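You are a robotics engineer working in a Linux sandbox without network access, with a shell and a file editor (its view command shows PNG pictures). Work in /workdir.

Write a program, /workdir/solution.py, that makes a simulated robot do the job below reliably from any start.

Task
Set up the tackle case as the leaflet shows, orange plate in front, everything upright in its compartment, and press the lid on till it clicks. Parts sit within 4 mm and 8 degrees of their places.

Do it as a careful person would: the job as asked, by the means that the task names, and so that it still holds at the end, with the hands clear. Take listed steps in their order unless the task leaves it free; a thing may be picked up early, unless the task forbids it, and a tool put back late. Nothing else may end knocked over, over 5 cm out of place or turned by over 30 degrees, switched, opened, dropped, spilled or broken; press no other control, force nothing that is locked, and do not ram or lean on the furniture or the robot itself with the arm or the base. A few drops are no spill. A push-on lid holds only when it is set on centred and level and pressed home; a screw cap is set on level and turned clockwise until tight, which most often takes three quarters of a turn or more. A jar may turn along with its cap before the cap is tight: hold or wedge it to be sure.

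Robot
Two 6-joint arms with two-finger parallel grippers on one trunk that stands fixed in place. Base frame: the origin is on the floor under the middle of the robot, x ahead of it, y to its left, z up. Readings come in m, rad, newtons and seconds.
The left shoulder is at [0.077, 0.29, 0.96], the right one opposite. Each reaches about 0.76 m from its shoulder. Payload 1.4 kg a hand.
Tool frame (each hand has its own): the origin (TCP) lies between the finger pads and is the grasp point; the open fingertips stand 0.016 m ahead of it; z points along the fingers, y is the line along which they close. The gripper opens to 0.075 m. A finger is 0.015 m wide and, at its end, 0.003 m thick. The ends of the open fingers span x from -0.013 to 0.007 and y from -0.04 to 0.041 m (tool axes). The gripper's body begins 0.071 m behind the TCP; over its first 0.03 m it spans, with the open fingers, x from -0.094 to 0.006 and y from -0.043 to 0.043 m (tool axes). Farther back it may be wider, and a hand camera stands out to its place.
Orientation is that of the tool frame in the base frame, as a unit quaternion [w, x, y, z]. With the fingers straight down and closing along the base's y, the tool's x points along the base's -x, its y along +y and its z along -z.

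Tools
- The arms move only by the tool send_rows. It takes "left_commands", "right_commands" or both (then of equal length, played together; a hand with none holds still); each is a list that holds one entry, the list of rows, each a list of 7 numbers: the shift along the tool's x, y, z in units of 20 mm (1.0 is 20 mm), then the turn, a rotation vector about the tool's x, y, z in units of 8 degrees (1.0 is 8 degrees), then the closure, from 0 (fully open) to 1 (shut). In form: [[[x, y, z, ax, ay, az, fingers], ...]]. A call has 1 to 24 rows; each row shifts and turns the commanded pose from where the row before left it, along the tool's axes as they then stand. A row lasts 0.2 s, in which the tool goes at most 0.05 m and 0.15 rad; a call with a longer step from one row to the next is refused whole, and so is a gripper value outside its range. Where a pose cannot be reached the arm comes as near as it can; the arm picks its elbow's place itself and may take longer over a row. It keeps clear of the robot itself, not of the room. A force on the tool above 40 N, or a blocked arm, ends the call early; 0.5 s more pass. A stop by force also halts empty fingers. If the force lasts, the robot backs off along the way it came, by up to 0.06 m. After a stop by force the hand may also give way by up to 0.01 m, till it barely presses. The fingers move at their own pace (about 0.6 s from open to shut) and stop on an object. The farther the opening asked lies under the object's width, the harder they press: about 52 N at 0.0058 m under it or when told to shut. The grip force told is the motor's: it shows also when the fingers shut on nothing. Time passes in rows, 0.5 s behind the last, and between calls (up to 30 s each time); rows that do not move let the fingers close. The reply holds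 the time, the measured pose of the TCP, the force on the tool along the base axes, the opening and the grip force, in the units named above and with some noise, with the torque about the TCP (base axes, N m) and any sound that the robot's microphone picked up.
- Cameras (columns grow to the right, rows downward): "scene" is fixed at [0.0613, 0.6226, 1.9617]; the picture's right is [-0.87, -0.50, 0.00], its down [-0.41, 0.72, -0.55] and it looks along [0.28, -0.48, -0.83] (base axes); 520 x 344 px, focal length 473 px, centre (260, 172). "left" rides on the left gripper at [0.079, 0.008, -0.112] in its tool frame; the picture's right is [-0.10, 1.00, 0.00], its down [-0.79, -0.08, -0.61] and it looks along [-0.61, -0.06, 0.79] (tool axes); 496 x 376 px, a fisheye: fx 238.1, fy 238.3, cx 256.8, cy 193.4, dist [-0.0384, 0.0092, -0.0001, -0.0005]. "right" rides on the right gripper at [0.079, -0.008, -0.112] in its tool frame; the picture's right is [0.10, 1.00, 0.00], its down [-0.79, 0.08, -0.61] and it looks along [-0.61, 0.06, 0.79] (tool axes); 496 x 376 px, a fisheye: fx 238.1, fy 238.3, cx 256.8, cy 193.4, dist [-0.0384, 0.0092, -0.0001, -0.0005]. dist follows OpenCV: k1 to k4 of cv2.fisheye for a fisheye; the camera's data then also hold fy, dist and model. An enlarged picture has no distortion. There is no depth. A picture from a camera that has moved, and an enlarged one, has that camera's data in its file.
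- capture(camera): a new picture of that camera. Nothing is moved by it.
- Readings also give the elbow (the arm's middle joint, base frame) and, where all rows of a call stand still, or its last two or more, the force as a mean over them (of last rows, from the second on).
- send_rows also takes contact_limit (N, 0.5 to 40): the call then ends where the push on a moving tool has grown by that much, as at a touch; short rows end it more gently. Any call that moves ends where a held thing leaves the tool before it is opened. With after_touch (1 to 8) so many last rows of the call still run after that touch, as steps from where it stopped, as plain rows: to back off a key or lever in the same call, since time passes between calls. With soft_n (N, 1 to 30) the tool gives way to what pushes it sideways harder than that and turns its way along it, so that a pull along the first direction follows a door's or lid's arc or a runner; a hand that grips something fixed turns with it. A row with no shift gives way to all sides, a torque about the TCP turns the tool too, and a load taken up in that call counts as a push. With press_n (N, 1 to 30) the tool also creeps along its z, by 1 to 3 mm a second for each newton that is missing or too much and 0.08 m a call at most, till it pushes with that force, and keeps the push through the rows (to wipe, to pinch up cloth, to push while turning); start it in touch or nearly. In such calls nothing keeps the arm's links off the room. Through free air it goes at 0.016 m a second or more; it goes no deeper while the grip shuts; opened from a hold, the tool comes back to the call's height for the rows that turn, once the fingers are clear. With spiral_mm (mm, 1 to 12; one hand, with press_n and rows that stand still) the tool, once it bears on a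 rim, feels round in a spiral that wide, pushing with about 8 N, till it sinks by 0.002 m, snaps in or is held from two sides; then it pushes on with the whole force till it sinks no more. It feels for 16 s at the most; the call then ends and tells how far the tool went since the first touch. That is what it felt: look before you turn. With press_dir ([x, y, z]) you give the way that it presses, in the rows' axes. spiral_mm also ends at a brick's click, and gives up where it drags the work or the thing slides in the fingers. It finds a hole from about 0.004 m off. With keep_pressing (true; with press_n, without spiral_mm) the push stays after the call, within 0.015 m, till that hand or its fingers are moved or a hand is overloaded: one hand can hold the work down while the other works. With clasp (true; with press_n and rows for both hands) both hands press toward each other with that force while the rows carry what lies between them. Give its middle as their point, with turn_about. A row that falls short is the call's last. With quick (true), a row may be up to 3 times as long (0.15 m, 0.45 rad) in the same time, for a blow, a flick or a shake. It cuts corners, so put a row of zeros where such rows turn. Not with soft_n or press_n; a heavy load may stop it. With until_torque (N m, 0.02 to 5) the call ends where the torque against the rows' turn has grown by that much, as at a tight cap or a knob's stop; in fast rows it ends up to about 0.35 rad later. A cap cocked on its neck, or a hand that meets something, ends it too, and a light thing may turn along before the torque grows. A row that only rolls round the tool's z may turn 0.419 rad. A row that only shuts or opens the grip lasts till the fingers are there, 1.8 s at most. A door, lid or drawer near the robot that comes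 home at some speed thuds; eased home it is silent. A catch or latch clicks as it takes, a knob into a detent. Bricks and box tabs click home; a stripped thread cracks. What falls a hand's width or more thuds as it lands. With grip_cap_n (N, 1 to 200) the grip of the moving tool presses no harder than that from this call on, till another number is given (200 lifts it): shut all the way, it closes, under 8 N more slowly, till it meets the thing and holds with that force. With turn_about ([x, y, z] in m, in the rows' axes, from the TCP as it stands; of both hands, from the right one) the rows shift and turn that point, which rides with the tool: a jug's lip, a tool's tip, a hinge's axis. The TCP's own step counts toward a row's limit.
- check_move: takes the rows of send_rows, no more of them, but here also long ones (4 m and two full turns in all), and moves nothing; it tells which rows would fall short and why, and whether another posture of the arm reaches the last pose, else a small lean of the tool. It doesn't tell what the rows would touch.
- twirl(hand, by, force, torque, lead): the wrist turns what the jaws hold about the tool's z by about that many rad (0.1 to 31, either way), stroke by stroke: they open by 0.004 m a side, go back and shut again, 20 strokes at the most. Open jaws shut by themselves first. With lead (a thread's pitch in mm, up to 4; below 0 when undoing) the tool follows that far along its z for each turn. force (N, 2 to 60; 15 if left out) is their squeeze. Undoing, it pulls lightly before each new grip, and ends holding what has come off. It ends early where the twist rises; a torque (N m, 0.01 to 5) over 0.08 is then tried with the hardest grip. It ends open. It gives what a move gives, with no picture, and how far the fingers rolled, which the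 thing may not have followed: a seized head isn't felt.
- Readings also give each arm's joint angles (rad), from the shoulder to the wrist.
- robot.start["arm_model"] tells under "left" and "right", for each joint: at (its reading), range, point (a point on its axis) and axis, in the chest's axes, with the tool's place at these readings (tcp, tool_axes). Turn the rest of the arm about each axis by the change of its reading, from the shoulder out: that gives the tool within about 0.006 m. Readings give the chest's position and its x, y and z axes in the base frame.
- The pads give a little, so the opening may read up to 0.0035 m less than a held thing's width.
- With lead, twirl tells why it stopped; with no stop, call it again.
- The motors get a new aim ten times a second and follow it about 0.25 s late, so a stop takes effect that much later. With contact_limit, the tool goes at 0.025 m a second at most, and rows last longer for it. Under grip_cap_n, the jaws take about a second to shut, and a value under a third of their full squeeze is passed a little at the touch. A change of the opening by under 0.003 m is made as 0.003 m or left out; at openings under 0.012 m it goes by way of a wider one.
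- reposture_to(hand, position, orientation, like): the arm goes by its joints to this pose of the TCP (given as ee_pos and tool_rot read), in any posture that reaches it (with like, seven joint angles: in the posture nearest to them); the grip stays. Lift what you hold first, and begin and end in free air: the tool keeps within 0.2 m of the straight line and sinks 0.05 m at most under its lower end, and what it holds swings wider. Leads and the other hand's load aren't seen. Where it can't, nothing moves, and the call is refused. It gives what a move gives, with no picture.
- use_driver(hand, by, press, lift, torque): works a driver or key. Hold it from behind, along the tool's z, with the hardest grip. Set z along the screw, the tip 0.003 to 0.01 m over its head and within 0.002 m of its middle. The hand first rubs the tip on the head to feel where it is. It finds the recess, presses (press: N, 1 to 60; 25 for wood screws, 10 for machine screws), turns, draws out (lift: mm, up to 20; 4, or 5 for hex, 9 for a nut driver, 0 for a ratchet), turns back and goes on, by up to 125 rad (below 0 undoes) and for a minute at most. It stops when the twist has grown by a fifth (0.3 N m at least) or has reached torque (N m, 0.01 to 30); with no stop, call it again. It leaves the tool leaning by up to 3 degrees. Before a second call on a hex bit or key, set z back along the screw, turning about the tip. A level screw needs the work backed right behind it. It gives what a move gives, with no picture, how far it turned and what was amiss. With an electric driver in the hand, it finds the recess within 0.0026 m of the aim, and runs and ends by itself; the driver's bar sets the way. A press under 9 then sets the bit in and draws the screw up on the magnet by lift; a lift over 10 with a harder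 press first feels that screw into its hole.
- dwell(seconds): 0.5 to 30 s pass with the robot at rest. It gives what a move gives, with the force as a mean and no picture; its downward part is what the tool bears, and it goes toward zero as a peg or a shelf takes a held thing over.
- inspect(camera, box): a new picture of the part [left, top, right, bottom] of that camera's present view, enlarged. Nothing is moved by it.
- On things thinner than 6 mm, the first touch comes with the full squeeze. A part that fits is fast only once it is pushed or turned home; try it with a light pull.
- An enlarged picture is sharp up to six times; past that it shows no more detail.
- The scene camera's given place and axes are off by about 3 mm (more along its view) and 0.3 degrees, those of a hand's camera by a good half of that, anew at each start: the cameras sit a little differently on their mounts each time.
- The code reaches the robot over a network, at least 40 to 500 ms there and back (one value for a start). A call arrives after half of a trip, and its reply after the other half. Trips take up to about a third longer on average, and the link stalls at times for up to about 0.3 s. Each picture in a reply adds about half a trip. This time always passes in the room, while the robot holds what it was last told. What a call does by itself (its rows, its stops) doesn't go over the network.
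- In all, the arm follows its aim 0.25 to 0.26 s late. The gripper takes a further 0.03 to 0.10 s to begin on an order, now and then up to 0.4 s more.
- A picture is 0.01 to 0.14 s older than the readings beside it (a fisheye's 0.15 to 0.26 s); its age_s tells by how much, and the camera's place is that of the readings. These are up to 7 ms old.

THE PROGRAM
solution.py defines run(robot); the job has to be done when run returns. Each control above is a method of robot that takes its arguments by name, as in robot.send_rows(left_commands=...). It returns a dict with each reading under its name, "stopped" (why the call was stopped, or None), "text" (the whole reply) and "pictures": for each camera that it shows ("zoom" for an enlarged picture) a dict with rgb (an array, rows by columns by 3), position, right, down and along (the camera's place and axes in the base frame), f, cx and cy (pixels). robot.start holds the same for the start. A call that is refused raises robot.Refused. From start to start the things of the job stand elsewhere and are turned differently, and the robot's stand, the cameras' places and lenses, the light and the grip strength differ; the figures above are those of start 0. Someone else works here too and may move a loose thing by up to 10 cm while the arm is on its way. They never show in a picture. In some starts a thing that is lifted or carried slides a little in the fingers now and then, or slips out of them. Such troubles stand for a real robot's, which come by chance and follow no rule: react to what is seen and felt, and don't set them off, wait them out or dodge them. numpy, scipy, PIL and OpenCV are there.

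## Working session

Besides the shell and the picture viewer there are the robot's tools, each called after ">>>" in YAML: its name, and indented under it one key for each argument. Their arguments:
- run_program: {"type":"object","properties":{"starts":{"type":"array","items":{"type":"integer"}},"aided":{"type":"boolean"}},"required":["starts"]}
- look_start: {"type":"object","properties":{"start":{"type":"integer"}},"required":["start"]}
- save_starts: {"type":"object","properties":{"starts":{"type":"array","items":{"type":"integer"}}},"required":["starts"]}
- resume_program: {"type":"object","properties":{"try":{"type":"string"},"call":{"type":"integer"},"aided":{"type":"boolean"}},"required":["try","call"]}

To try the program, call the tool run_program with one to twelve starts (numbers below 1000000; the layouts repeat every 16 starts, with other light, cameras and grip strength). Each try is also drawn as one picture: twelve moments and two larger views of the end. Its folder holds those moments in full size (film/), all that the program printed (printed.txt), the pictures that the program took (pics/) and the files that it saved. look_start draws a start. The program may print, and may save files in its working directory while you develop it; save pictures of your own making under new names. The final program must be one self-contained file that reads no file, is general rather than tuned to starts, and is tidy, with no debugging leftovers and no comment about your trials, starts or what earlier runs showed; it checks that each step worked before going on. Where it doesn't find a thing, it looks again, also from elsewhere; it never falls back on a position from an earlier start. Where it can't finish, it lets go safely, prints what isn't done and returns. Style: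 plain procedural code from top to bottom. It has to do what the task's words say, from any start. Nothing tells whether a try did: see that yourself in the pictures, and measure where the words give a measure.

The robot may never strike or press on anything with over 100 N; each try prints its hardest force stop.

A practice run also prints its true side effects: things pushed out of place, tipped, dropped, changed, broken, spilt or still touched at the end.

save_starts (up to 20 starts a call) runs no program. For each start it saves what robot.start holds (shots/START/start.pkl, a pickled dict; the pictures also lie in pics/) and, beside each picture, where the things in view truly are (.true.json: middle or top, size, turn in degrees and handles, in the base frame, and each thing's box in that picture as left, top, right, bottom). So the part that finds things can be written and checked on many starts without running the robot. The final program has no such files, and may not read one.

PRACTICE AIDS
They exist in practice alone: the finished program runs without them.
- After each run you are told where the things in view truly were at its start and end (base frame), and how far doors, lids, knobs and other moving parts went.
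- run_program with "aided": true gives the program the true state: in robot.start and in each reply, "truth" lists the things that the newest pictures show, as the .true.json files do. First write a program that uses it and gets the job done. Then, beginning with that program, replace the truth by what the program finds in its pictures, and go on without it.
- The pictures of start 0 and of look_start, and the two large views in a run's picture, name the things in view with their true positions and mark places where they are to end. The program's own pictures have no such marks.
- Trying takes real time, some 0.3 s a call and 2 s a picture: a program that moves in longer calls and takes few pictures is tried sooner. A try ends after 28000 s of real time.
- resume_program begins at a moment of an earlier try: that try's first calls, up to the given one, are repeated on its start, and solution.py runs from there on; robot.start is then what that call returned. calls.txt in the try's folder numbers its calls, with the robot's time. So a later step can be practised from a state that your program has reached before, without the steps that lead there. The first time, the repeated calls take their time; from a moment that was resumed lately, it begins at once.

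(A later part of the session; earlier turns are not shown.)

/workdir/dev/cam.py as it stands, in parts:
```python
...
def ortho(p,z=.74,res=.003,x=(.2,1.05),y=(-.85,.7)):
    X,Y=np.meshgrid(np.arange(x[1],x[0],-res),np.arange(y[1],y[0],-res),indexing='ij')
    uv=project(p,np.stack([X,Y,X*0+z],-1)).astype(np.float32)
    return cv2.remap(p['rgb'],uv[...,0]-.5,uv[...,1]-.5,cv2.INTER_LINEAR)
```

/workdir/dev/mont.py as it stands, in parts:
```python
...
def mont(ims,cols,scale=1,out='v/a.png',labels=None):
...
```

View /workdir/v/a.png

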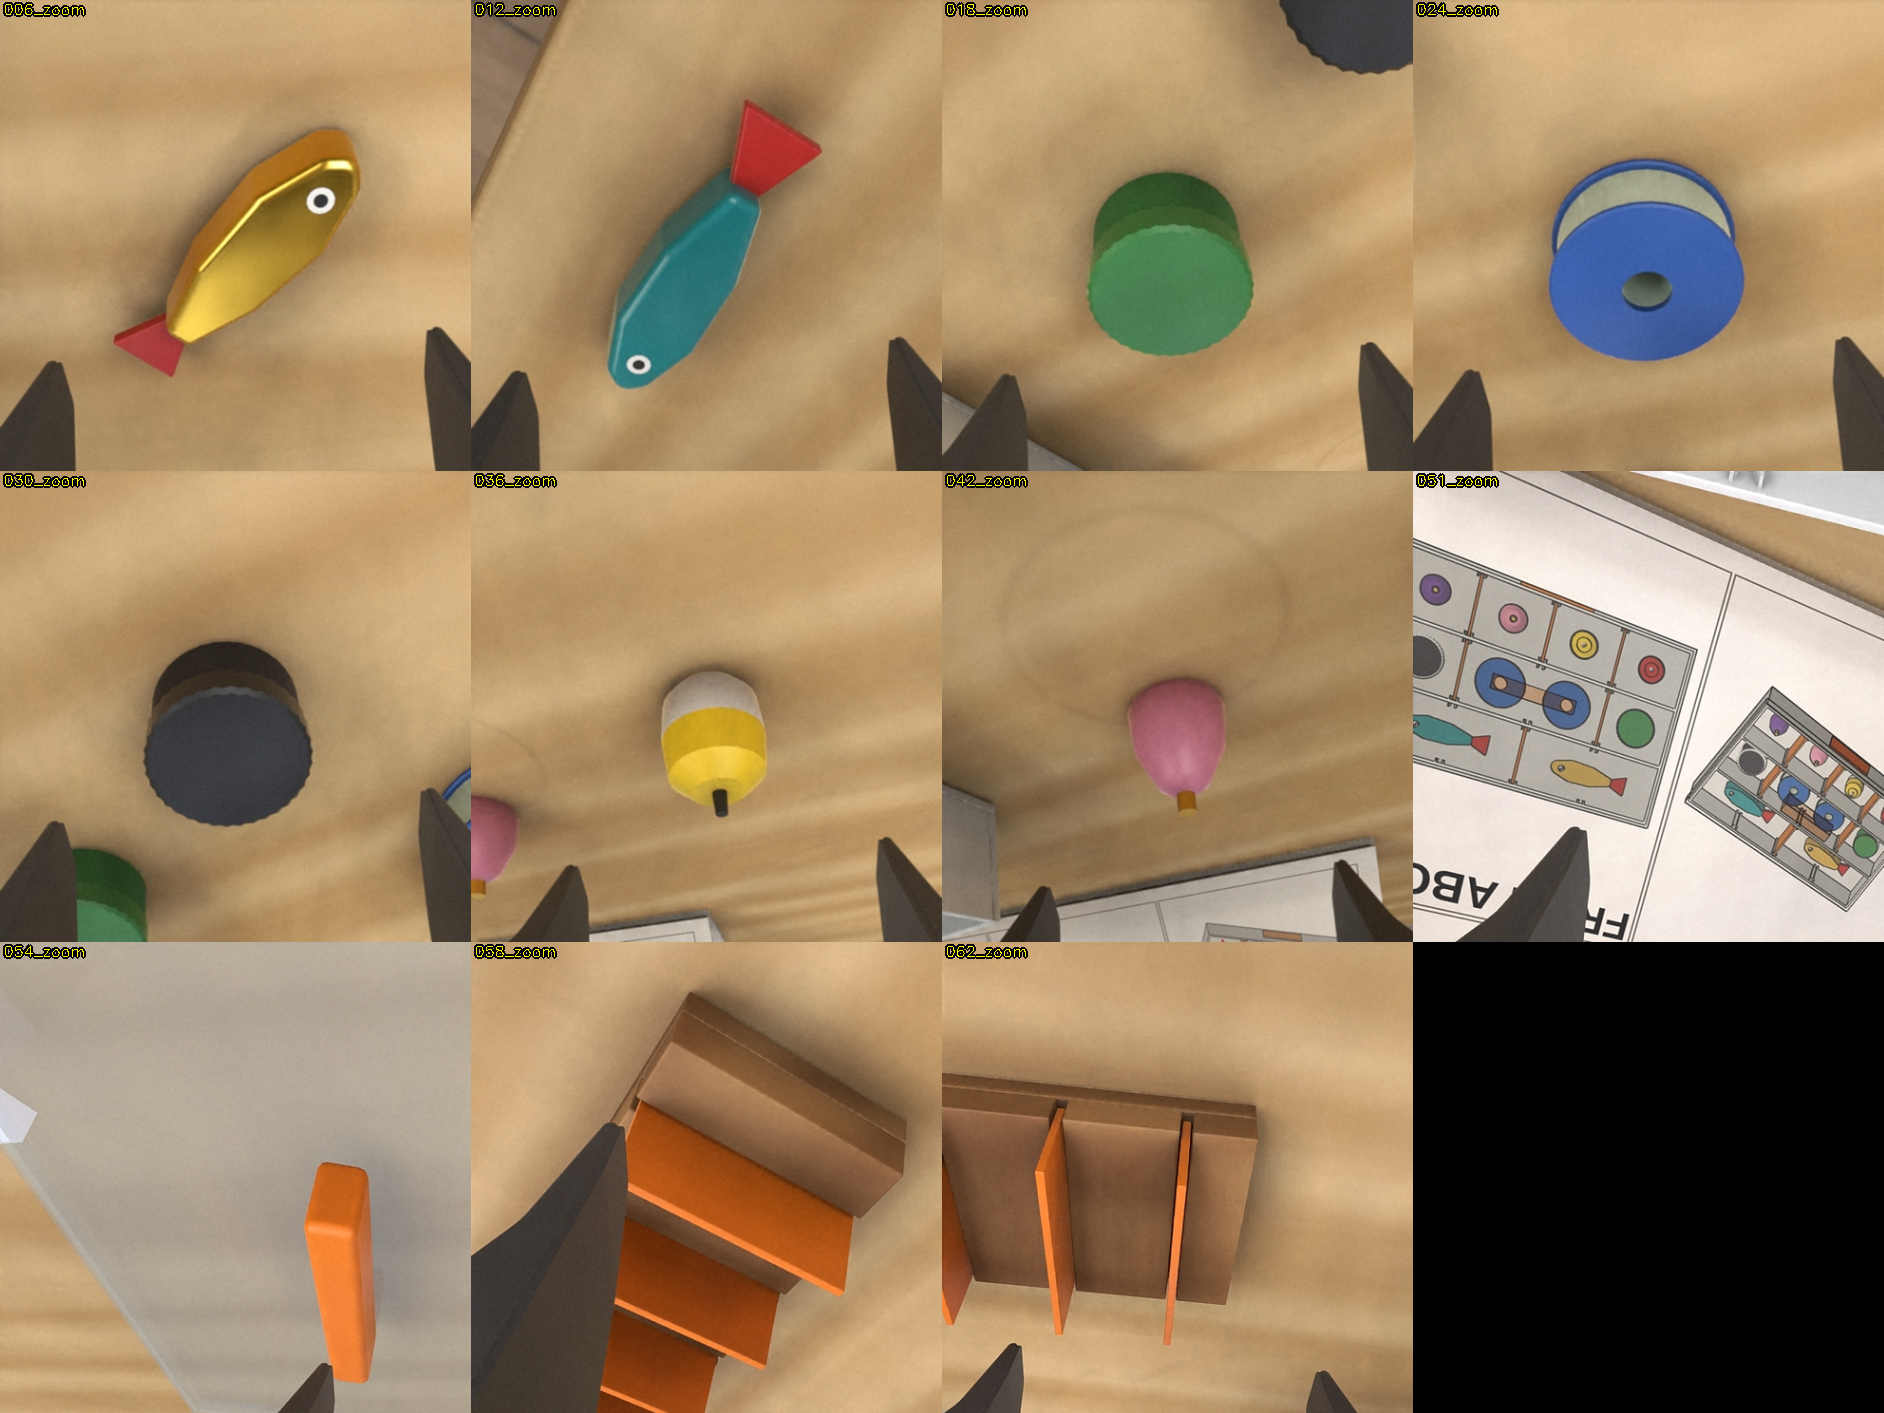

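```bash
cd /workdir; ls; ls dev runs shots; wc -l dev/*.py
```

```text
dev
pics
runs
shots
solution.py
src
start0
v
dev:
a1.py
a2.py
a3.py
base.py
cam.py
e2.py
e3.py
e4.py
e5.py
e6.py
fit1.py
fit2.py
fit3.py
fit4.py
kin.py
m0.py
mont.py
poses0.pkl

runs:
002_start1
003_start1
004_start9
005_start1
006_start1
007_start0
008_start0
009_start0
011_start4
012_start0

shots:
0
1
10
11
12
13
14
15
16
2
20
23
3
39
4
5
6
7
8
9
   17 dev/a1.py
   14 dev/a2.py
   22 dev/a3.py
   34 dev/base.py
   12 dev/cam.py
   15 dev/e2.py
   22 dev/e3.py
   24 dev/e4.py
   23 dev/e5.py
   24 dev/e6.py
   33 dev/fit1.py
   94 dev/fit2.py
   37 dev/fit3.py
   46 dev/fit4.py
   30 dev/kin.py
   87 dev/m0.py
   12 dev/mont.py
  546 total
```

```bash
cd /workdir; cat dev/m0.py
```

```text
import pickle, sys
from types import SimpleNamespace
import numpy as np, cv2
from scipy.spatial.transform import Rotation
DEG=np.pi/180
def turn(v): return Rotation.from_rotvec(v).as_matrix()
def rotvec(R): return Rotation.from_matrix(R).as_rotvec()
def about(axis, a):
    a=np.asarray(a,float); R=np.zeros(a.shape+(3,3)); i,j=(axis+1)%3,(axis+2)%3
    R[...,axis,axis]=1; R[...,i,i]=R[...,j,j]=np.cos(a); R[...,j,i]=np.sin(a); R[...,i,j]=-np.sin(a); return R
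def pose(p,R=np.eye(3)):
    p,R=np.asarray(p,float),np.asarray(R); T=np.zeros(np.broadcast_shapes(p.shape[:-1],R.shape[:-2])+(4,4)); T[...,:3,:3]=R;T[...,:3,3]=p;T[...,3,3]=1;return T
inv=np.linalg.inv
def gap(A,B): return np.r_[A[:3,3]-B[:3,3],rotvec(A[:3,:3]@B[:3,:3].T)]
def attitude(yaw,lean,tip=0.): return about(2,yaw)@about(0,tip)@about(1,np.pi-np.asarray(lean))
def make_arm(start,hand):
    m=start['arm_model'][hand]; use=[0,1,3,4,5,6]; s=1 if hand=='right' else -1
    pt=np.array(m['point'])[use]+start['chest position']; tcp=np.array(m['tcp'])+start['chest position']; R=Rotation.from_matrix(np.array(m['tool_axes']).T).as_matrix()
    arm=SimpleNamespace(hand=hand,side=-s,use=use,sign=np.array([s,1,1,1,s,s]),zero=np.array([0,0,0,0,np.pi/2,0]))
    q=(np.array(m['at'])[use]-arm.zero)*arm.sign
    a5=np.array(m['axis'][5]); wrist=pt[4]+a5*((pt[5]-pt[4])@a5)
    arm.base=np.r_[pt[0,:2],pt[1,2]]; arm.jut=np.linalg.norm(pt[1,:2]-pt[0,:2])
    arm.links=np.linalg.norm([pt[2]-pt[1],pt[3]-pt[2],wrist-pt[3]],axis=1)
    arm.crook=q[2]-np.arccos((pt[2]-pt[1])@(pt[3]-pt[2])/arm.links[0]/arm.links[1])
    arm.tcp=R.T@(tcp-wrist)
    arm.grip=0.
    return arm
def forward(arm,q):
    q=np.asarray(q); a=np.stack([q[...,1],q[...,1]+q[...,2]-arm.crook,q[...,1:4].sum(-1)],-1)
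    r=arm.jut+np.sin(a)@arm.links
    R=about(2,q[...,0])@about(1,a[...,2])@about(0,q[...,4])@about(2,q[...,5])
    return pose(arm.base+np.stack([r*np.cos(q[...,0]),r*np.sin(q[...,0]),np.cos(a)@arm.links],-1)+R@arm.tcp,R)
def inverse(arm,T):
    R=T[...,:3,:3]; w=T[...,:3,3]-R@arm.tcp-arm.base; az=np.arctan2(w[...,1],w[...,0]); M=about(2,-az)@R
    pitch=np.arctan2(M[...,0,2],M[...,2,2])%(2*np.pi); u,f,l=arm.links
    r=np.hypot(w[...,0],w[...,1])-arm.jut-l*np.sin(pitch); z=w[...,2]-l*np.cos(pitch)
    bend=np.arccos(np.clip((r*r+z*z-u*u-f*f)/(2*u*f),-1,1)); a=np.arctan2(r,z)-np.arctan2(f*np.sin(bend),u+f*np.cos(bend)); b=bend+arm.crook
    return np.stack([az,a,b,pitch-a-b,-np.arcsin(np.clip(M[...,1,2],-1,1)),np.arctan2(M[...,1,0],M[...,1,1])],-1)
def jacobian(arm,q):
    T=forward(arm,q); return np.stack([gap(U,T) for U in forward(arm,q+1e-5*np.eye(6))],1)/1e-5
def read_pose(r,hand): return pose(r[hand+'_ee_pos'],Rotation.from_quat(np.roll(r[hand+'_tool_rot'],-1)).as_matrix())
def note(w,r):
    w.reply=r
    for arm in w.arms.values():
        q=(np.array(r[arm.hand+'_joint angles'])[arm.use]-arm.zero)*arm.sign
        J=jacobian(arm,q)*np.array([1,1,1,.25,.25,.25])[:,None]; e=gap(read_pose(r,arm.hand),forward(arm,q))*np.array([1,1,1,.25,.25,.25])
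        arm.q=q+np.linalg.solve(J.T@J+.03**2*np.eye(6),J.T@e); arm.width=r[arm.hand+'_gripper_width']
def call(w,name,**k):
    r=getattr(w.robot,name)(**k)
    if 'time' in r: note(w,r)
    w.log.append((name,k,r,{h:(a.q.copy(),a.aim.copy()) for h,a in w.arms.items()},w.reply)); return r
BAND=np.array([.003,.013,.008,.007,.007,.006])
def send(w,arm,aims,still=0,**k):
    rows=[]; q0=arm.aim; T=forward(arm,q0)
    for q in aims:
        g=gap(forward(arm,q),T); n=int(max(np.linalg.norm(g[:3])/.035,np.linalg.norm(g[3:])/.11))+1
        for U in forward(arm,q0+(q-q0)*np.linspace(0,1,n+1)[1:,None]):
            D=inv(T)@U; rows.append([*(D[:3,3]/.02),*(rotvec(D[:3,:3])/(8*DEG)),arm.grip]); T=U
        q0=q
    rows+=[[0]*6+[arm.grip]]*still; arm.aim=q0.copy()
    for i in range(0,len(rows),24): r=call(w,'send_rows',**{arm.hand+'_commands':[np.array(rows[i:i+24],float).tolist()]},**k)
    return r
def move(w,arm,qs,still=0,**k):
    last=arm.q; aims=[]
    for q in qs:
        arm.way=np.clip(arm.way+(q-last)/.003,-1,1); aims.append(q+arm.bias+BAND*arm.way); last=q
    return send(w,arm,aims,still,**k)
def settle(w,arm,q,n=4,tol=.0015):
    out=[]
    for i in range(n):
        e=q-arm.q; out.append(gap(forward(arm,arm.q),forward(arm,q)))
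        act=np.abs(e)>tol
        way=np.where(act,np.sign(e),arm.way)
        send(w,arm,[arm.aim+np.where(act,e,0)+.8*BAND*(way-arm.way)],1); arm.way=way
    out.append(gap(forward(arm,arm.q),forward(arm,q)))
    return np.array(out)
def begin(robot):
    w=SimpleNamespace(robot=robot,log=[],arms={h:make_arm(robot.start,h) for h in('left','right')}); note(w,robot.start)
    for a in w.arms.values(): a.aim=inverse(a,read_pose(robot.start,a.hand)); a.way=np.zeros(6); a.bias=np.zeros(6)
    return w
def goto(w,arm,p,yaw=0,lean=0,tip=0,still=1): return move(w,arm,[inverse(arm,pose(p,attitude(yaw*DEG,lean*DEG,tip*DEG)))],still)
def save(w): pickle.dump((w.robot.start,w.log),open('log.pkl','wb'))
def zoom_at(w,arm,X,size):
    p0=w.robot.start['pictures'][arm.hand]; C=inv(read_pose(w.robot.start,arm.hand))@pose(p0['position'],np.stack([p0['right'],p0['down'],p0['along']],1))
    c=(inv(forward(arm,arm.q)@C)@np.r_[X,1])[:3]; r=np.hypot(c[0],c[1]); t=np.arctan2(r,c[2]); t*=1-.0384*t*t
    u,v=p0['cx']+p0['f']*t*c[0]/r,p0['cy']+p0['f']*t*c[1]/r; s=p0['f']*size/np.linalg.norm(c)
    return call(w,'inspect',camera=arm.hand,box=[int(max(u-s,0)),int(max(v-s,0)),int(min(u+s,496)),int(min(v+s,376))])
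```

```bash
cd /workdir; cat dev/fit1.py; cat dev/fit2.py; cat dev/cam.py; cat dev/mont.py
```

```text
import sys;sys.path.insert(0,'dev')
from cam import *; from kin import *; from mont import mont
import pickle
from scipy import ndimage, optimize
np.set_printoptions(precision=3,suppress=True,linewidth=200)
def T4(p,R):
    T=np.eye(4);T[:3,:3]=R;T[:3,3]=p;return T
def app(T,X): return X@T[:3,:3].T+T[:3,3]
def camT(p): return T4(p['position'],Rot.from_matrix(np.stack([p['right'],p['down'],p['along']],1)).as_matrix())
def pix(p,C):
    x,y,z=C[...,0],C[...,1],C[...,2]
    if p.get('model')=='fisheye':
        r=np.hypot(x,y)+1e-12; t=np.arctan2(r,z); k=p['dist']; td=t*(1+k[0]*t**2+k[1]*t**4+k[2]*t**6+k[3]*t**8)
        return np.stack([p['cx']+p['f']*td*x/r,p['cy']+p['fy']*td*y/r],-1)
    z=np.maximum(z,1e-4)
    return np.stack([p['cx']+p['f']*x/z,p['cy']+p['f']*y/z],-1)
def samp(img,uv):
    return cv2.remap(img,(uv[...,0]-.5).astype(np.float32),(uv[...,1]-.5).astype(np.float32),cv2.INTER_LINEAR,borderMode=cv2.BORDER_REPLICATE)
def nudge(T,d,c):
    R=rv(d[3:]); return T4(d[:3]+c-R@c,R)@T
if __name__=='__main__':
    st,log=pickle.load(open('runs/007_start0/log.pkl','rb'))
    W=T4([.569,-.122,.74],rv([0,0,np.radians(6)]))
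    ims=[]
    for n,k,r,cmd,rd in log:
        if n=='capture' and k['camera']=='right':
            p=r['pictures']['right']; T=np.linalg.inv(camT(p))@W; im=p['rgb'][...,::-1].copy()
            for x in (-.093,-.031,.031,.093):
                for u,v in pix(p,app(T,np.array([[x,y,.042] for y in np.linspace(-.139,.139,40)]))): cv2.circle(im,(int(u),int(v)),1,(0,0,255),-1)
            for y in (-.139,.139):
                for u,v in pix(p,app(T,np.array([[x,y,.042] for x in np.linspace(-.093,.093,30)]))): cv2.circle(im,(int(u),int(v)),1,(0,0,255),-1)
            ims.append(im)
    mont(ims[:8],4)
import sys;sys.path.insert(0,'dev')
from fit1 import *
H=.042
def rims(D,step=.006):
    hx,hy,t,ix,ti=D['hx'],D['hy'],D['t'],D['ix'],D['ti']
    P=[];Tn=[];A=[];K=[]
    for k,(x,w) in enumerate(((-hx+t/2,t),(-ix,ti),(ix,ti),(hx-t/2,t))):
        for y in np.linspace(-.132,.132,45): P.append([x,y,H]);Tn.append([0,1,0]);A.append([w/2,0,0]);K.append(k)
    for k,y in enumerate((-hy+t/2,hy-t/2)):
        for x in np.linspace(-.087,.087,41):
            if abs(abs(x)-ix)>.004: P.append([x,y,H]);Tn.append([1,0,0]);A.append([0,t/2,0]);K.append(4+k)
    return np.array(P),np.array(Tn,float),np.array(A),np.array(K)
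def hand_mask(p,Ttool,w):
    m=np.zeros(p['rgb'].shape[:2],np.uint8); T=np.linalg.inv(camT(p))@Ttool
    parts=[]
    for s in(-1,1):
        parts.append([[x,s*(w/2+y),z] for x,z,th in((.008,.018,.003),(-.005,.018,.003),(.008,-.025,.011),(-.045,-.025,.011),(.008,-.066,.024),(-.06,-.04,.015),(-.06,-.066,.024)) for y in(-.001,th)])
        parts.append([[x,s*(w/2+y),z] for x in(-.095,0) for z in(-.05,-.072) for y in(-.001,.024)])
    parts.append([[x,y,z] for x in(-.095,.008) for z in(-.066,-.11) for y in(-.045,.045)])
    for q in parts:
        q=np.array(q); q=(q[:,None,None]+(q[None,:,None]-q[:,None,None])*np.linspace(0,1,4)[None,None,:,None]).reshape(-1,3)
        cv2.fillConvexPoly(m,cv2.convexHull(np.clip(pix(p,app(T,q)),-3000,3000).astype(np.int32)),1)
    if p.get('model')=='fisheye':
        v,u=np.indices(m.shape); m[np.hypot(u-p['cx'],v-p['cy'])>243]=1
    m[:2]=m[-2:]=1;m[:,:2]=m[:,-2:]=1
    return cv2.dilate(m,np.ones((5,5),np.uint8))
def lin(p,T,P,Tn,c):
    C=app(T,P); uv=pix(p,C); t=pix(p,C+Tn@T[:3,:3].T*1e-4)-uv; t/=np.linalg.norm(t,axis=1)[:,None]+1e-12; n=np.stack([-t[:,1],t[:,0]],1)
    g=np.stack([((pix(p,C+e*1e-5)-uv)*n).sum(1)/1e-5 for e in np.eye(3)],1)
    return C,uv,n,g,np.hstack([g,np.cross(C-c,g)])
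def response(G,uv,n,w,S):
    s=np.arange(-S,S+.01,.25 if S<4 else .5)
    f=lambda o:samp(G,uv[:,None]+n[:,None]*(s[None]+o[:,None])[...,None])
    w=np.maximum(w,.7)
    a=f(-w+.7)-f(-w-.7); b=f(w-.7)-f(w+.7)
    return s,a,b
def fit_case(p,T,mask,D,sig,c,rng=np.random.default_rng(0)):
    G=cv2.GaussianBlur(np.log(p['rgb'].astype(np.float32)[...,1:].mean(2)+10),(0,0),.6)
    P,Tn,A,K=rims(D); Wi=np.diag(1/sig**2); tot=np.zeros(6)
    def setup(T):
        C,uv,n,g,J=lin(p,T,P,Tn,c); w=np.abs((g*(A@T[:3,:3].T)).sum(1))
        ok=(C[:,2]>.02)&(samp(mask,uv[:,None])[:,0]==0)
        return uv[ok],n[ok],J[ok],w[ok],ok
    uv,n,J,w,ok=setup(T)
    S=float(np.clip(2.5*np.percentile(np.linalg.norm(J*sig,axis=1),80),5,60))//1
    s,a,b=response(G,uv,n,w,S); r=np.clip(a+b+np.minimum(a,b),0,.3)
    mu=np.zeros((1,6)); sd=sig.copy()
    pop=rng.normal(size=(3000,6))*sig
    for it in range(9):
        blur=S/4*.62**it
        rr=ndimage.gaussian_filter1d(r,max(blur*2,.8),axis=1); rr[:,0]=rr[:,-1]=0
        idx=np.clip(np.rint((pop@J.T+S)*2).astype(int),0,len(s)-1)
        sc=rr[np.arange(len(J)),idx].mean(1)*np.exp(-.01*((pop/sig)**2).sum(1))
        el=pop[np.argsort(-sc)[:40]]
        pop=np.vstack([el,el[rng.integers(0,40,600)]+.6*(el[rng.integers(0,40,600)]-el[rng.integers(0,40,600)])+rng.normal(size=(600,6))*sig*.1*.6**it])
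    T=nudge(T,el[0],c); tot+=el[0]
    for S in (3.5,2.5,2,1.5,1.5):
        uv,n,J,w,ok=setup(T); s,a,b=response(G,uv,n,w,S); r=a+b
        i=np.clip(r.argmax(1),1,len(s)-2); k=np.arange(len(i)); y0,y1,y2=r[k,i-1],r[k,i],r[k,i+1]
        off=s[i]+np.clip(.5*(y0-y2)/np.minimum(y0-2*y1+y2,-1e-9),-1,1)*(s[1]-s[0])
        q=np.clip(y1/.15,0,1)**2*(np.abs(s[i])<S-.3)
        d=np.zeros(6)
        for _ in range(5):
            e=off-J@d; wt=q/(1+(e/.4)**2)/.5**2
            Hh=J.T@(J*wt[:,None])+Wi; d=np.linalg.solve(Hh,J.T@(wt*off)-Wi@tot)
        T=nudge(T,d,c); tot+=d
    return T,dict(uv=uv,n=n,off=off-J@d,q=q,ok=ok,H=Hh,J=J,wt=wt,w=w,G=G)
if __name__=='__main__':
    st,log=pickle.load(open('runs/007_start0/log.pkl','rb'))
    W=T4([.569,-.122,.74],rv([0,0,np.radians(6)]))
    D=dict(hx=.0945,hy=.14,t=.0025,ix=.031,ti=.0025)
    import time
    for rep in range(3):
        ims=[];out=[];HH=np.zeros((2,2));bb=np.zeros(2)
        for n,k,r,cmd,rd in log:
            if k.get('camera')=='right':
                p=list(r['pictures'].values())[0]; T0=np.linalg.inv(camT(p))@W; im=p['rgb'][...,::-1].copy()
                Tt=T4(rd['right_ee_pos'],quat(rd['right_tool_rot']))
                m=hand_mask(p,Tt,rd['right_gripper_width']); c=(np.linalg.inv(camT(p))@Tt)[:3,3]
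                t=time.time(); T,I=fit_case(p,T0,m,D,np.array([.006]*3+[.04]*3),c); t=time.time()-t
                good=(np.abs(I['off'])<.6)&(I['q']>.3)
                for (u,v),g in zip(I['uv'],good): cv2.circle(im,(int(u),int(v)),1,(0,200,0) if g else (0,0,255),-1)
                im[(m>0)&(cv2.erode(m,np.ones((3,3),np.uint8))==0)]=255
                ims.append(im)
                Ttrue=W@np.linalg.inv(T)@np.linalg.inv(camT(p))@Tt
                out.append((n,rd,Tt,Ttrue,I['H'],good.mean(),cmd))
                if rep==2: print(n[:3],'%.2f %.2f %.2f'%(t,good.mean(),I['off'][good].std()),np.round((Ttrue-Tt)[:3,3]*1000,1),np.round(np.degrees(lg(Ttrue[:3,:3]@Tt[:3,:3].T)),2))
                if n=='capture' and good.mean()>.6:
                    P0,Tn,_,_=rims(D); u0=pix(p,app(T,P0))[I['ok']]
                    B=np.stack([((pix(p,app(T,rims({**D,key:D[key]+1e-5})[0]))[I['ok']]-u0)*I['n']).sum(1)/1e-5 for key in('hx','ix')],1)
                    wt=I['wt'];J=I['J']; B=B-J@np.linalg.solve(I['H'],J.T@(B*wt[:,None])); HH+=B.T@(B*wt[:,None]); bb+=B.T@(wt*I['off'])
        d=np.linalg.solve(HH,bb); D['hx']+=d[0];D['ix']+=d[1]; print(D)
    pickle.dump((st,out),open('dev/poses0.pkl','wb'))
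    mont(ims[:8],4)
import numpy as np,cv2
def project(p,X):
    d=np.asarray(X)-p['position']; x=d@p['right'];y=d@p['down'];z=d@p['along']
    if p.get('model')=='fisheye':
        r=np.hypot(x,y)+1e-12; t=np.arctan2(r,z); k=p['dist']; td=t*(1+k[0]*t**2+k[1]*t**4+k[2]*t**6+k[3]*t**8)
        return np.stack([p['cx']+p['f']*td*x/r,p['cy']+p['fy']*td*y/r],-1)
    z=np.maximum(z,1e-4)
    return np.stack([p['cx']+p['f']*x/z,p['cy']+p['f']*y/z],-1)
def ortho(p,z=.74,res=.003,x=(.2,1.05),y=(-.85,.7)):
    X,Y=np.meshgrid(np.arange(x[1],x[0],-res),np.arange(y[1],y[0],-res),indexing='ij')
    uv=project(p,np.stack([X,Y,X*0+z],-1)).astype(np.float32)
    return cv2.remap(p['rgb'],uv[...,0]-.5,uv[...,1]-.5,cv2.INTER_LINEAR)
import sys,cv2,numpy as np
def mont(ims,cols,scale=1,out='v/a.png',labels=None):
    ims=[cv2.imread(i) if isinstance(i,str) else i for i in ims]
    ims=[cv2.resize(i,None,fx=scale,fy=scale,interpolation=cv2.INTER_CUBIC if scale>1 else cv2.INTER_AREA) if scale!=1 else i.copy() for i in ims]
    H=max(i.shape[0] for i in ims);W=max(i.shape[1] for i in ims)
    rows=(len(ims)+cols-1)//cols; M=np.zeros((rows*H,cols*W,3),np.uint8)
    for k,i in enumerate(ims):
        if labels: cv2.putText(i,str(labels[k]),(3,14),0,.5,(0,0,0),3);cv2.putText(i,str(labels[k]),(3,14),0,.5,(0,255,255),1)
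        M[k//cols*H:k//cols*H+i.shape[0],k%cols*W:k%cols*W+i.shape[1]]=i
    cv2.imwrite(out,M)
if __name__=='__main__':
    fs=sys.argv[3:]; mont(fs,int(sys.argv[1]),float(sys.argv[2]),labels=[f.split('/')[-1][:-4] for f in fs])
```

View /workdir/start0/pics/000_scene.png

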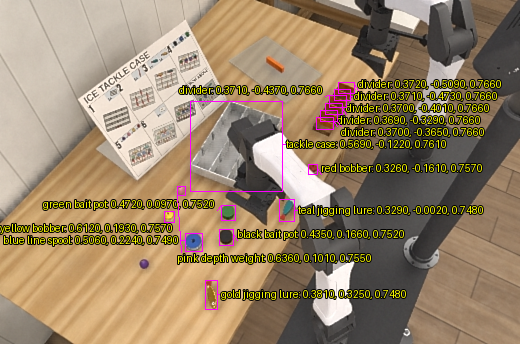

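```bash
cd /workdir; cat dev/fit4.py; cat dev/e6.py; cat dev/e4.py; ls src pics v start0 start0/pics; cat shots/0/pics/*scene*.true.json | head -c 2500; python3 dev/mont.py 3 1 start0/pics/000_left.png start0/pics/000_right.png runs/012_start0/pics/051_zoom.png
```

```text
import sys;sys.path.insert(0,'dev')
from fit2 import *
st,out=pickle.load(open('dev/poses0.pkl','rb'))
arm=Arm(st,'right'); h='right'
pc=st['pictures'][h]; Tt0=T4(st[h+'_ee_pos'],quat(st[h+'_tool_rot'])); Rct=(np.linalg.inv(camT(pc))@Tt0)[:3,:3]
rows=[]
for n,rd,Tt,Ttrue,Hh,g,cmd,_ in out:
    if n!='capture': continue
    q=np.array(rd[h+'_joint angles'])[J6]; p,R,J=arm.fk(q,True)
    e=np.r_[(Ttrue-Tt)[:3,3],lg(Ttrue[:3,:3]@Tt[:3,:3].T)]
    B=np.kron(np.eye(2),Rct@R.T); Hw=B.T@Hh@B
    dq=np.linalg.solve(J,e)
    qc=arm.ik(*cmd[h],q)
    rows.append((q,J,e,Hw,R,p,qc-q))
    if len(rows)<16: print(q,np.round(e[:3]*1000,1),np.round(np.degrees(e[3:]),1),'dq',np.round(dq*1000).astype(int),np.round(np.sqrt(np.diag(np.linalg.inv(Hw)))*1000,1))
def solve(feats,name):
    A=[];b=[];X=[]
    for q,J,e,Hw,R,p,d in rows:
        cols=[];sg=[]
        for f in feats:
            c,s=f(q,J,R,p,d); cols.append(c); sg+=[s]*c.shape[1]
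        M=np.hstack(cols); C=np.linalg.inv(Hw)+np.diag([.0002]*3+[.001]*3)**2; L=np.linalg.cholesky(np.linalg.inv(C)).T
        A.append(L@M);b.append(L@e);X.append(M)
    A=np.vstack(A);b=np.hstack(b); x=np.linalg.solve(A.T@A+np.diag(1/np.array(sg)**2),A.T@b)
    r=np.array([row[2]-M@x for row,M in zip(rows,X)])
    print(name,'chi',np.sqrt(np.mean((A@x-b)**2)).round(2),r.std(0)*1000); print('   ',np.round(x*1000,1))
off=lambda q,J,R,p,d:(J,.03)
mount=lambda q,J,R,p,d:(np.kron(np.eye(2),R)*np.array([1,1,1,2,2,2]),.002)
def world(q,J,R,p,d):
    M=np.zeros((6,3));M[0,0]=M[1,1]=1;M[:3,2]=np.cross([0,0,1],p-[.569,-.122,0])*8;M[5,2]=8;return M,.0006
gain=lambda q,J,R,p,d:(J*(q-np.array([.3,.8,1.2,.9,1.57,0])),.02)
def grav(q,J,R,p,d):
    com=p-R[:,2]*.13-R[:,0]*.04
    tau=np.array([-(J[2,i]+np.cross(J[3:,i],com-p)[2]) for i in range(6)])
    return J*tau,.1
back=lambda q,J,R,p,d:(J*np.tanh(d/.004),.01)
tool=lambda q,J,R,p,d:(np.kron(np.eye(2),R)[:,3:],.04)
wr=lambda q,J,R,p,d:(np.eye(6)*np.array([1,1,1,6,6,6]),.005)
solve([off,mount,world],'off')
solve([off,mount,world,grav],'off+grav')
solve([off,mount,world,gain],'off+gain')
solve([off,mount,world,back],'off+back')
solve([off,mount,world,grav,back],'off+grav+back')
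solve([off,mount,world,grav,tool],'off+grav+tool')
solve([off,mount,world,grav,wr],'off+grav+wr')
solve([off,mount,world,grav,gain,back,wr,tool],'all')
def run(robot):
    np.set_printoptions(precision=1,suppress=True,linewidth=200)
    w=begin(robot); L,R=w.arms['left'],w.arms['right']; T=robot.start['truth']
    goto(w,R,[.3,-.45,.95],-20,5)
    goto(w,L,[.35,.3,.95],0,10)
    items=[t for t in T if t['name'] not in('divider','tackle case') and t['centre'][1]>-.05]
    for t in items:
        c=np.array(t['centre']); az=np.arctan2(c[1]-.3,c[0]-.06); r=np.hypot(c[1]-.3,c[0]-.06); lean=np.clip((r-.38)*200,10,42)
        goto(w,L,[*c[:2],.86],az/DEG,lean); goto(w,L,[*c[:2],.80],az/DEG,lean); zoom_at(w,L,c,.05); call(w,'capture',camera='left'); goto(w,L,[*c[:2],.86],az/DEG,lean)
    goto(w,L,[.3,.45,.95],20,5)
    goto(w,R,[.5,-.2,.9],10,25)
    goto(w,R,[.63,-.17,.91],15,38); call(w,'capture',camera='right'); zoom_at(w,R,[.8,-.17,.79],.08)
    goto(w,R,[.62,-.45,.83],-12,33); call(w,'capture',camera='right'); zoom_at(w,R,[.64,-.52,.75],.06)
    goto(w,R,[.4,-.4,.87],0,15)
    d=[t for t in T if t['name']=='divider'][0]['centre']
    goto(w,R,[d[0],d[1]+.06,.83],-60,10); zoom_at(w,R,d,.05); call(w,'capture',camera='right')
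    goto(w,R,[d[0],d[1],.84],0,20); zoom_at(w,R,d,.06); call(w,'capture',camera='right')
    goto(w,R,[.4,-.3,.88],0,15)
    rng=np.random.default_rng(0); E=[]
    for i in range(14):
        q=inverse(R,pose([rng.uniform(.42,.52),rng.uniform(-.25,-.08),rng.uniform(.83,.86)],attitude(0,rng.uniform(20,30)*DEG)))
        move(w,R,[q],1); E.append(settle(w,R,q,5))
    E=np.array(E)*1000; print(np.sqrt((E**2).mean(0))); print(E[:,0].mean(0))
    save(w)
def run(robot):
    G=Rig(robot)
    T=robot.start['truth']; case=[t for t in T if t['name']=='tackle case'][0]; c=np.array(case['centre']); yaw=case['yaw']+90
    G.go('left',[.25,.45,1.0],down(20,0),show=False)
    h='right'
    Z=rv([0,0,np.radians(yaw)])
    P=c+Z@[-.031,-.025,0]; R=down(yaw-80,-12,6)
    R=down(yaw-90,-12,6)
    for z in (.77,.85): print(G.arm[h].ik(np.r_[P[:2],z],R,[.3,.6,1.4,.8,1.57,1.5]))
    G.go(h,[.42,-.25,.92],down(0,10),show=False)
    G.go(h,[*P[:2],.83],R,g=.45,show=False)
    G.call('capture',camera=h)
    G.go(h,[*P[:2],.765],R,step=.01,still=2)
    G.call('capture',camera=h)
    G.go(h,[*P[:2],.765],R,g=1,still=4)
    G.go(h,[*P[:2],.85],R,step=.01,still=4)
    G.call('capture',camera=h);G.call('capture',camera='scene')
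    R2=rv([0,0,np.radians(35)])@R
    G.go(h,[P[0]-.02,P[1]-.07,.85],R2,step=.01,still=4)
    G.call('capture',camera=h);G.call('capture',camera='scene')
    G.go(h,[P[0]-.02,P[1]-.07,.765],R2,step=.01,still=4)
    G.go(h,[P[0]-.02,P[1]-.07,.765],R2,g=.5,still=3,show=False)
    G.go(h,[P[0]-.02,P[1]-.07,.88],R2,show=False)
    G.save()
pics:

src:

start0:
pics

start0/pics:
000_left.json
000_left.png
000_right.json
000_right.png
000_scene.json
000_scene.png

v:
a.png
b.png
scenes0.png
scenes1.png
scenes2.png
scenes3.png
{"time_s": 0.0, "things": [{"name": "tackle case", "centre": [0.569, -0.122, 0.761], "size": [0.28, 0.189, 0.042], "yaw": -84.0, "tilt": 0, "foot_top_z": [0.74, 0.782], "box": [190, 101, 282, 191]}, {"name": "divider", "centre": [0.369, -0.329, 0.766], "size": [0.002, 0.057, 0.036], "yaw": -89.0, "tilt": 0, "foot_top_z": [0.748, 0.784], "box": [316, 117, 333, 129]}, {"name": "divider", "centre": [0.37, -0.365, 0.766], "size": [0.002, 0.057, 0.036], "yaw": -89.0, "tilt": 0, "foot_top_z": [0.748, 0.784], "box": [320, 110, 337, 121]}, {"name": "divider", "centre": [0.37, -0.401, 0.766], "size": [0.002, 0.057, 0.036], "yaw": -89.0, "tilt": 0, "foot_top_z": [0.748, 0.784], "box": [325, 103, 342, 114]}, {"name": "divider", "centre": [0.371, -0.437, 0.766], "size": [0.002, 0.057, 0.036], "yaw": -89.0, "tilt": 0, "foot_top_z": [0.748, 0.784], "box": [329, 95, 346, 107]}, {"name": "divider", "centre": [0.371, -0.473, 0.766], "size": [0.002, 0.057, 0.036], "yaw": -89.0, "tilt": 0, "foot_top_z": [0.748, 0.784], "box": [334, 89, 350, 100]}, {"name": "divider", "centre": [0.372, -0.509, 0.766], "size": [0.002, 0.057, 0.036], "yaw": -89.0, "tilt": 0, "foot_top_z": [0.748, 0.784], "box": [338, 82, 354, 93]}, {"name": "gold jigging lure", "centre": [0.381, 0.325, 0.748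], "size": [0.077, 0.022, 0.016], "yaw": 135.0, "tilt": 0, "foot_top_z": [0.74, 0.756], "box": [205, 280, 217, 309]}, {"name": "teal jigging lure", "centre": [0.329, -0.002, 0.748], "size": [0.077, 0.022, 0.016], "yaw": -88.0, "tilt": 0, "foot_top_z": [0.74, 0.756], "box": [279, 199, 294, 221]}, {"name": "green bait pot", "centre": [0.472, 0.097, 0.752], "size": [0.039, 0.039, 0.024], "yaw": 74.0, "tilt": 0, "foot_top_z": [0.74, 0.764], "box": [221, 205, 235, 220]}, {"name": "blue line spool", "centre": [0.506, 0.224, 0.749], "size": [0.046, 0.046, 0.019], "yaw": 178.0, "tilt": 0, "foot_top_z": [0.74, 0.759], "box": [185, 233, 202, 251]}, {"name": "blue line spool", "centre": [0.414, -0.159, 0.749], "size": [0.046, 0.046, 0.019], "yaw": -84.0, "tilt": 0, "foot_top_z": [0.74, 0.759]}, {"name": "black bait pot", "centre": [0.435, 0.166, 0.752], "size": [0.039, 0.039, 0.024], "yaw": -60.0, "tilt": 0, "foot_top_z": [0.74, 0.764], "box": [219, 229, 233, 245]}, {"name": "red bobber", "centre": [0.326, -0.161, 0.757], "size": [0.027, 0.027, 0.035], "yaw": -110.0, "tilt": 0, "foot_top_z": [0.74, 0.775], "box": [308, 164, 317, 174]}, {"name": "yellow bobber", "centre": [0.612, 0.193, 0.757], "size": [0.027, 0.027, 0.
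```

View /workdir/v/a.png

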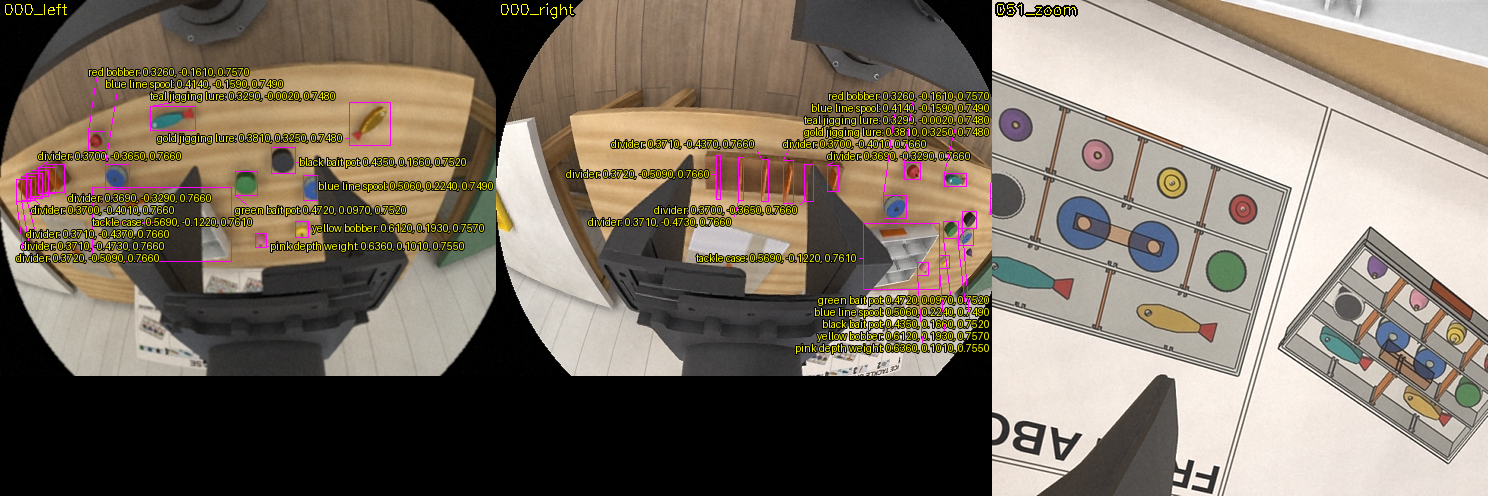

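```bash
cd /workdir; cat > dev/lay.py <<'E'
import sys;sys.path.insert(0,'dev')
from cam import *; from mont import mont
import pickle,json,glob
ims=[]
for s in range(16):
    st=pickle.load(open(f'shots/{s}/start.pkl','rb')); p=st['pictures']['scene']
    im=ortho(p,.745,.003,(.2,.95),(-.8,.6))[...,::-1].copy()
    f=lambda x,y:(int((.6-y)/.003),int((.95-x)/.003))
    T=json.load(open(glob.glob(f'shots/{s}/pics/*scene*.true.json')[0]))['things']
    for t in T:
        c=np.array(t['centre'][:2]);a=np.radians(t['yaw']);R=np.array([[np.cos(a),-np.sin(a)],[np.sin(a),np.cos(a)]])
        if abs(t['size'][0]-t['size'][1])<.002: cv2.circle(im,f(*c),int(t['size'][0]/.006),(255,0,255),1)
        else: cv2.polylines(im,[np.array([f(*(c+R@(np.array(k)*t['size'][:2])/2)) for k in((1,1),(1,-1),(-1,-1),(-1,1))])],True,(255,0,255),1)
    for y in(-.3,.3):
        for r in(.48,.58): cv2.circle(im,f(.06,y),int(r/.003),(0,255,0) if y<0 else (255,128,0),1)
    ims.append(im)
mont(ims,4,1,labels=list(range(16)))
E
python3 dev/lay.py
```

```text
(no output)
```

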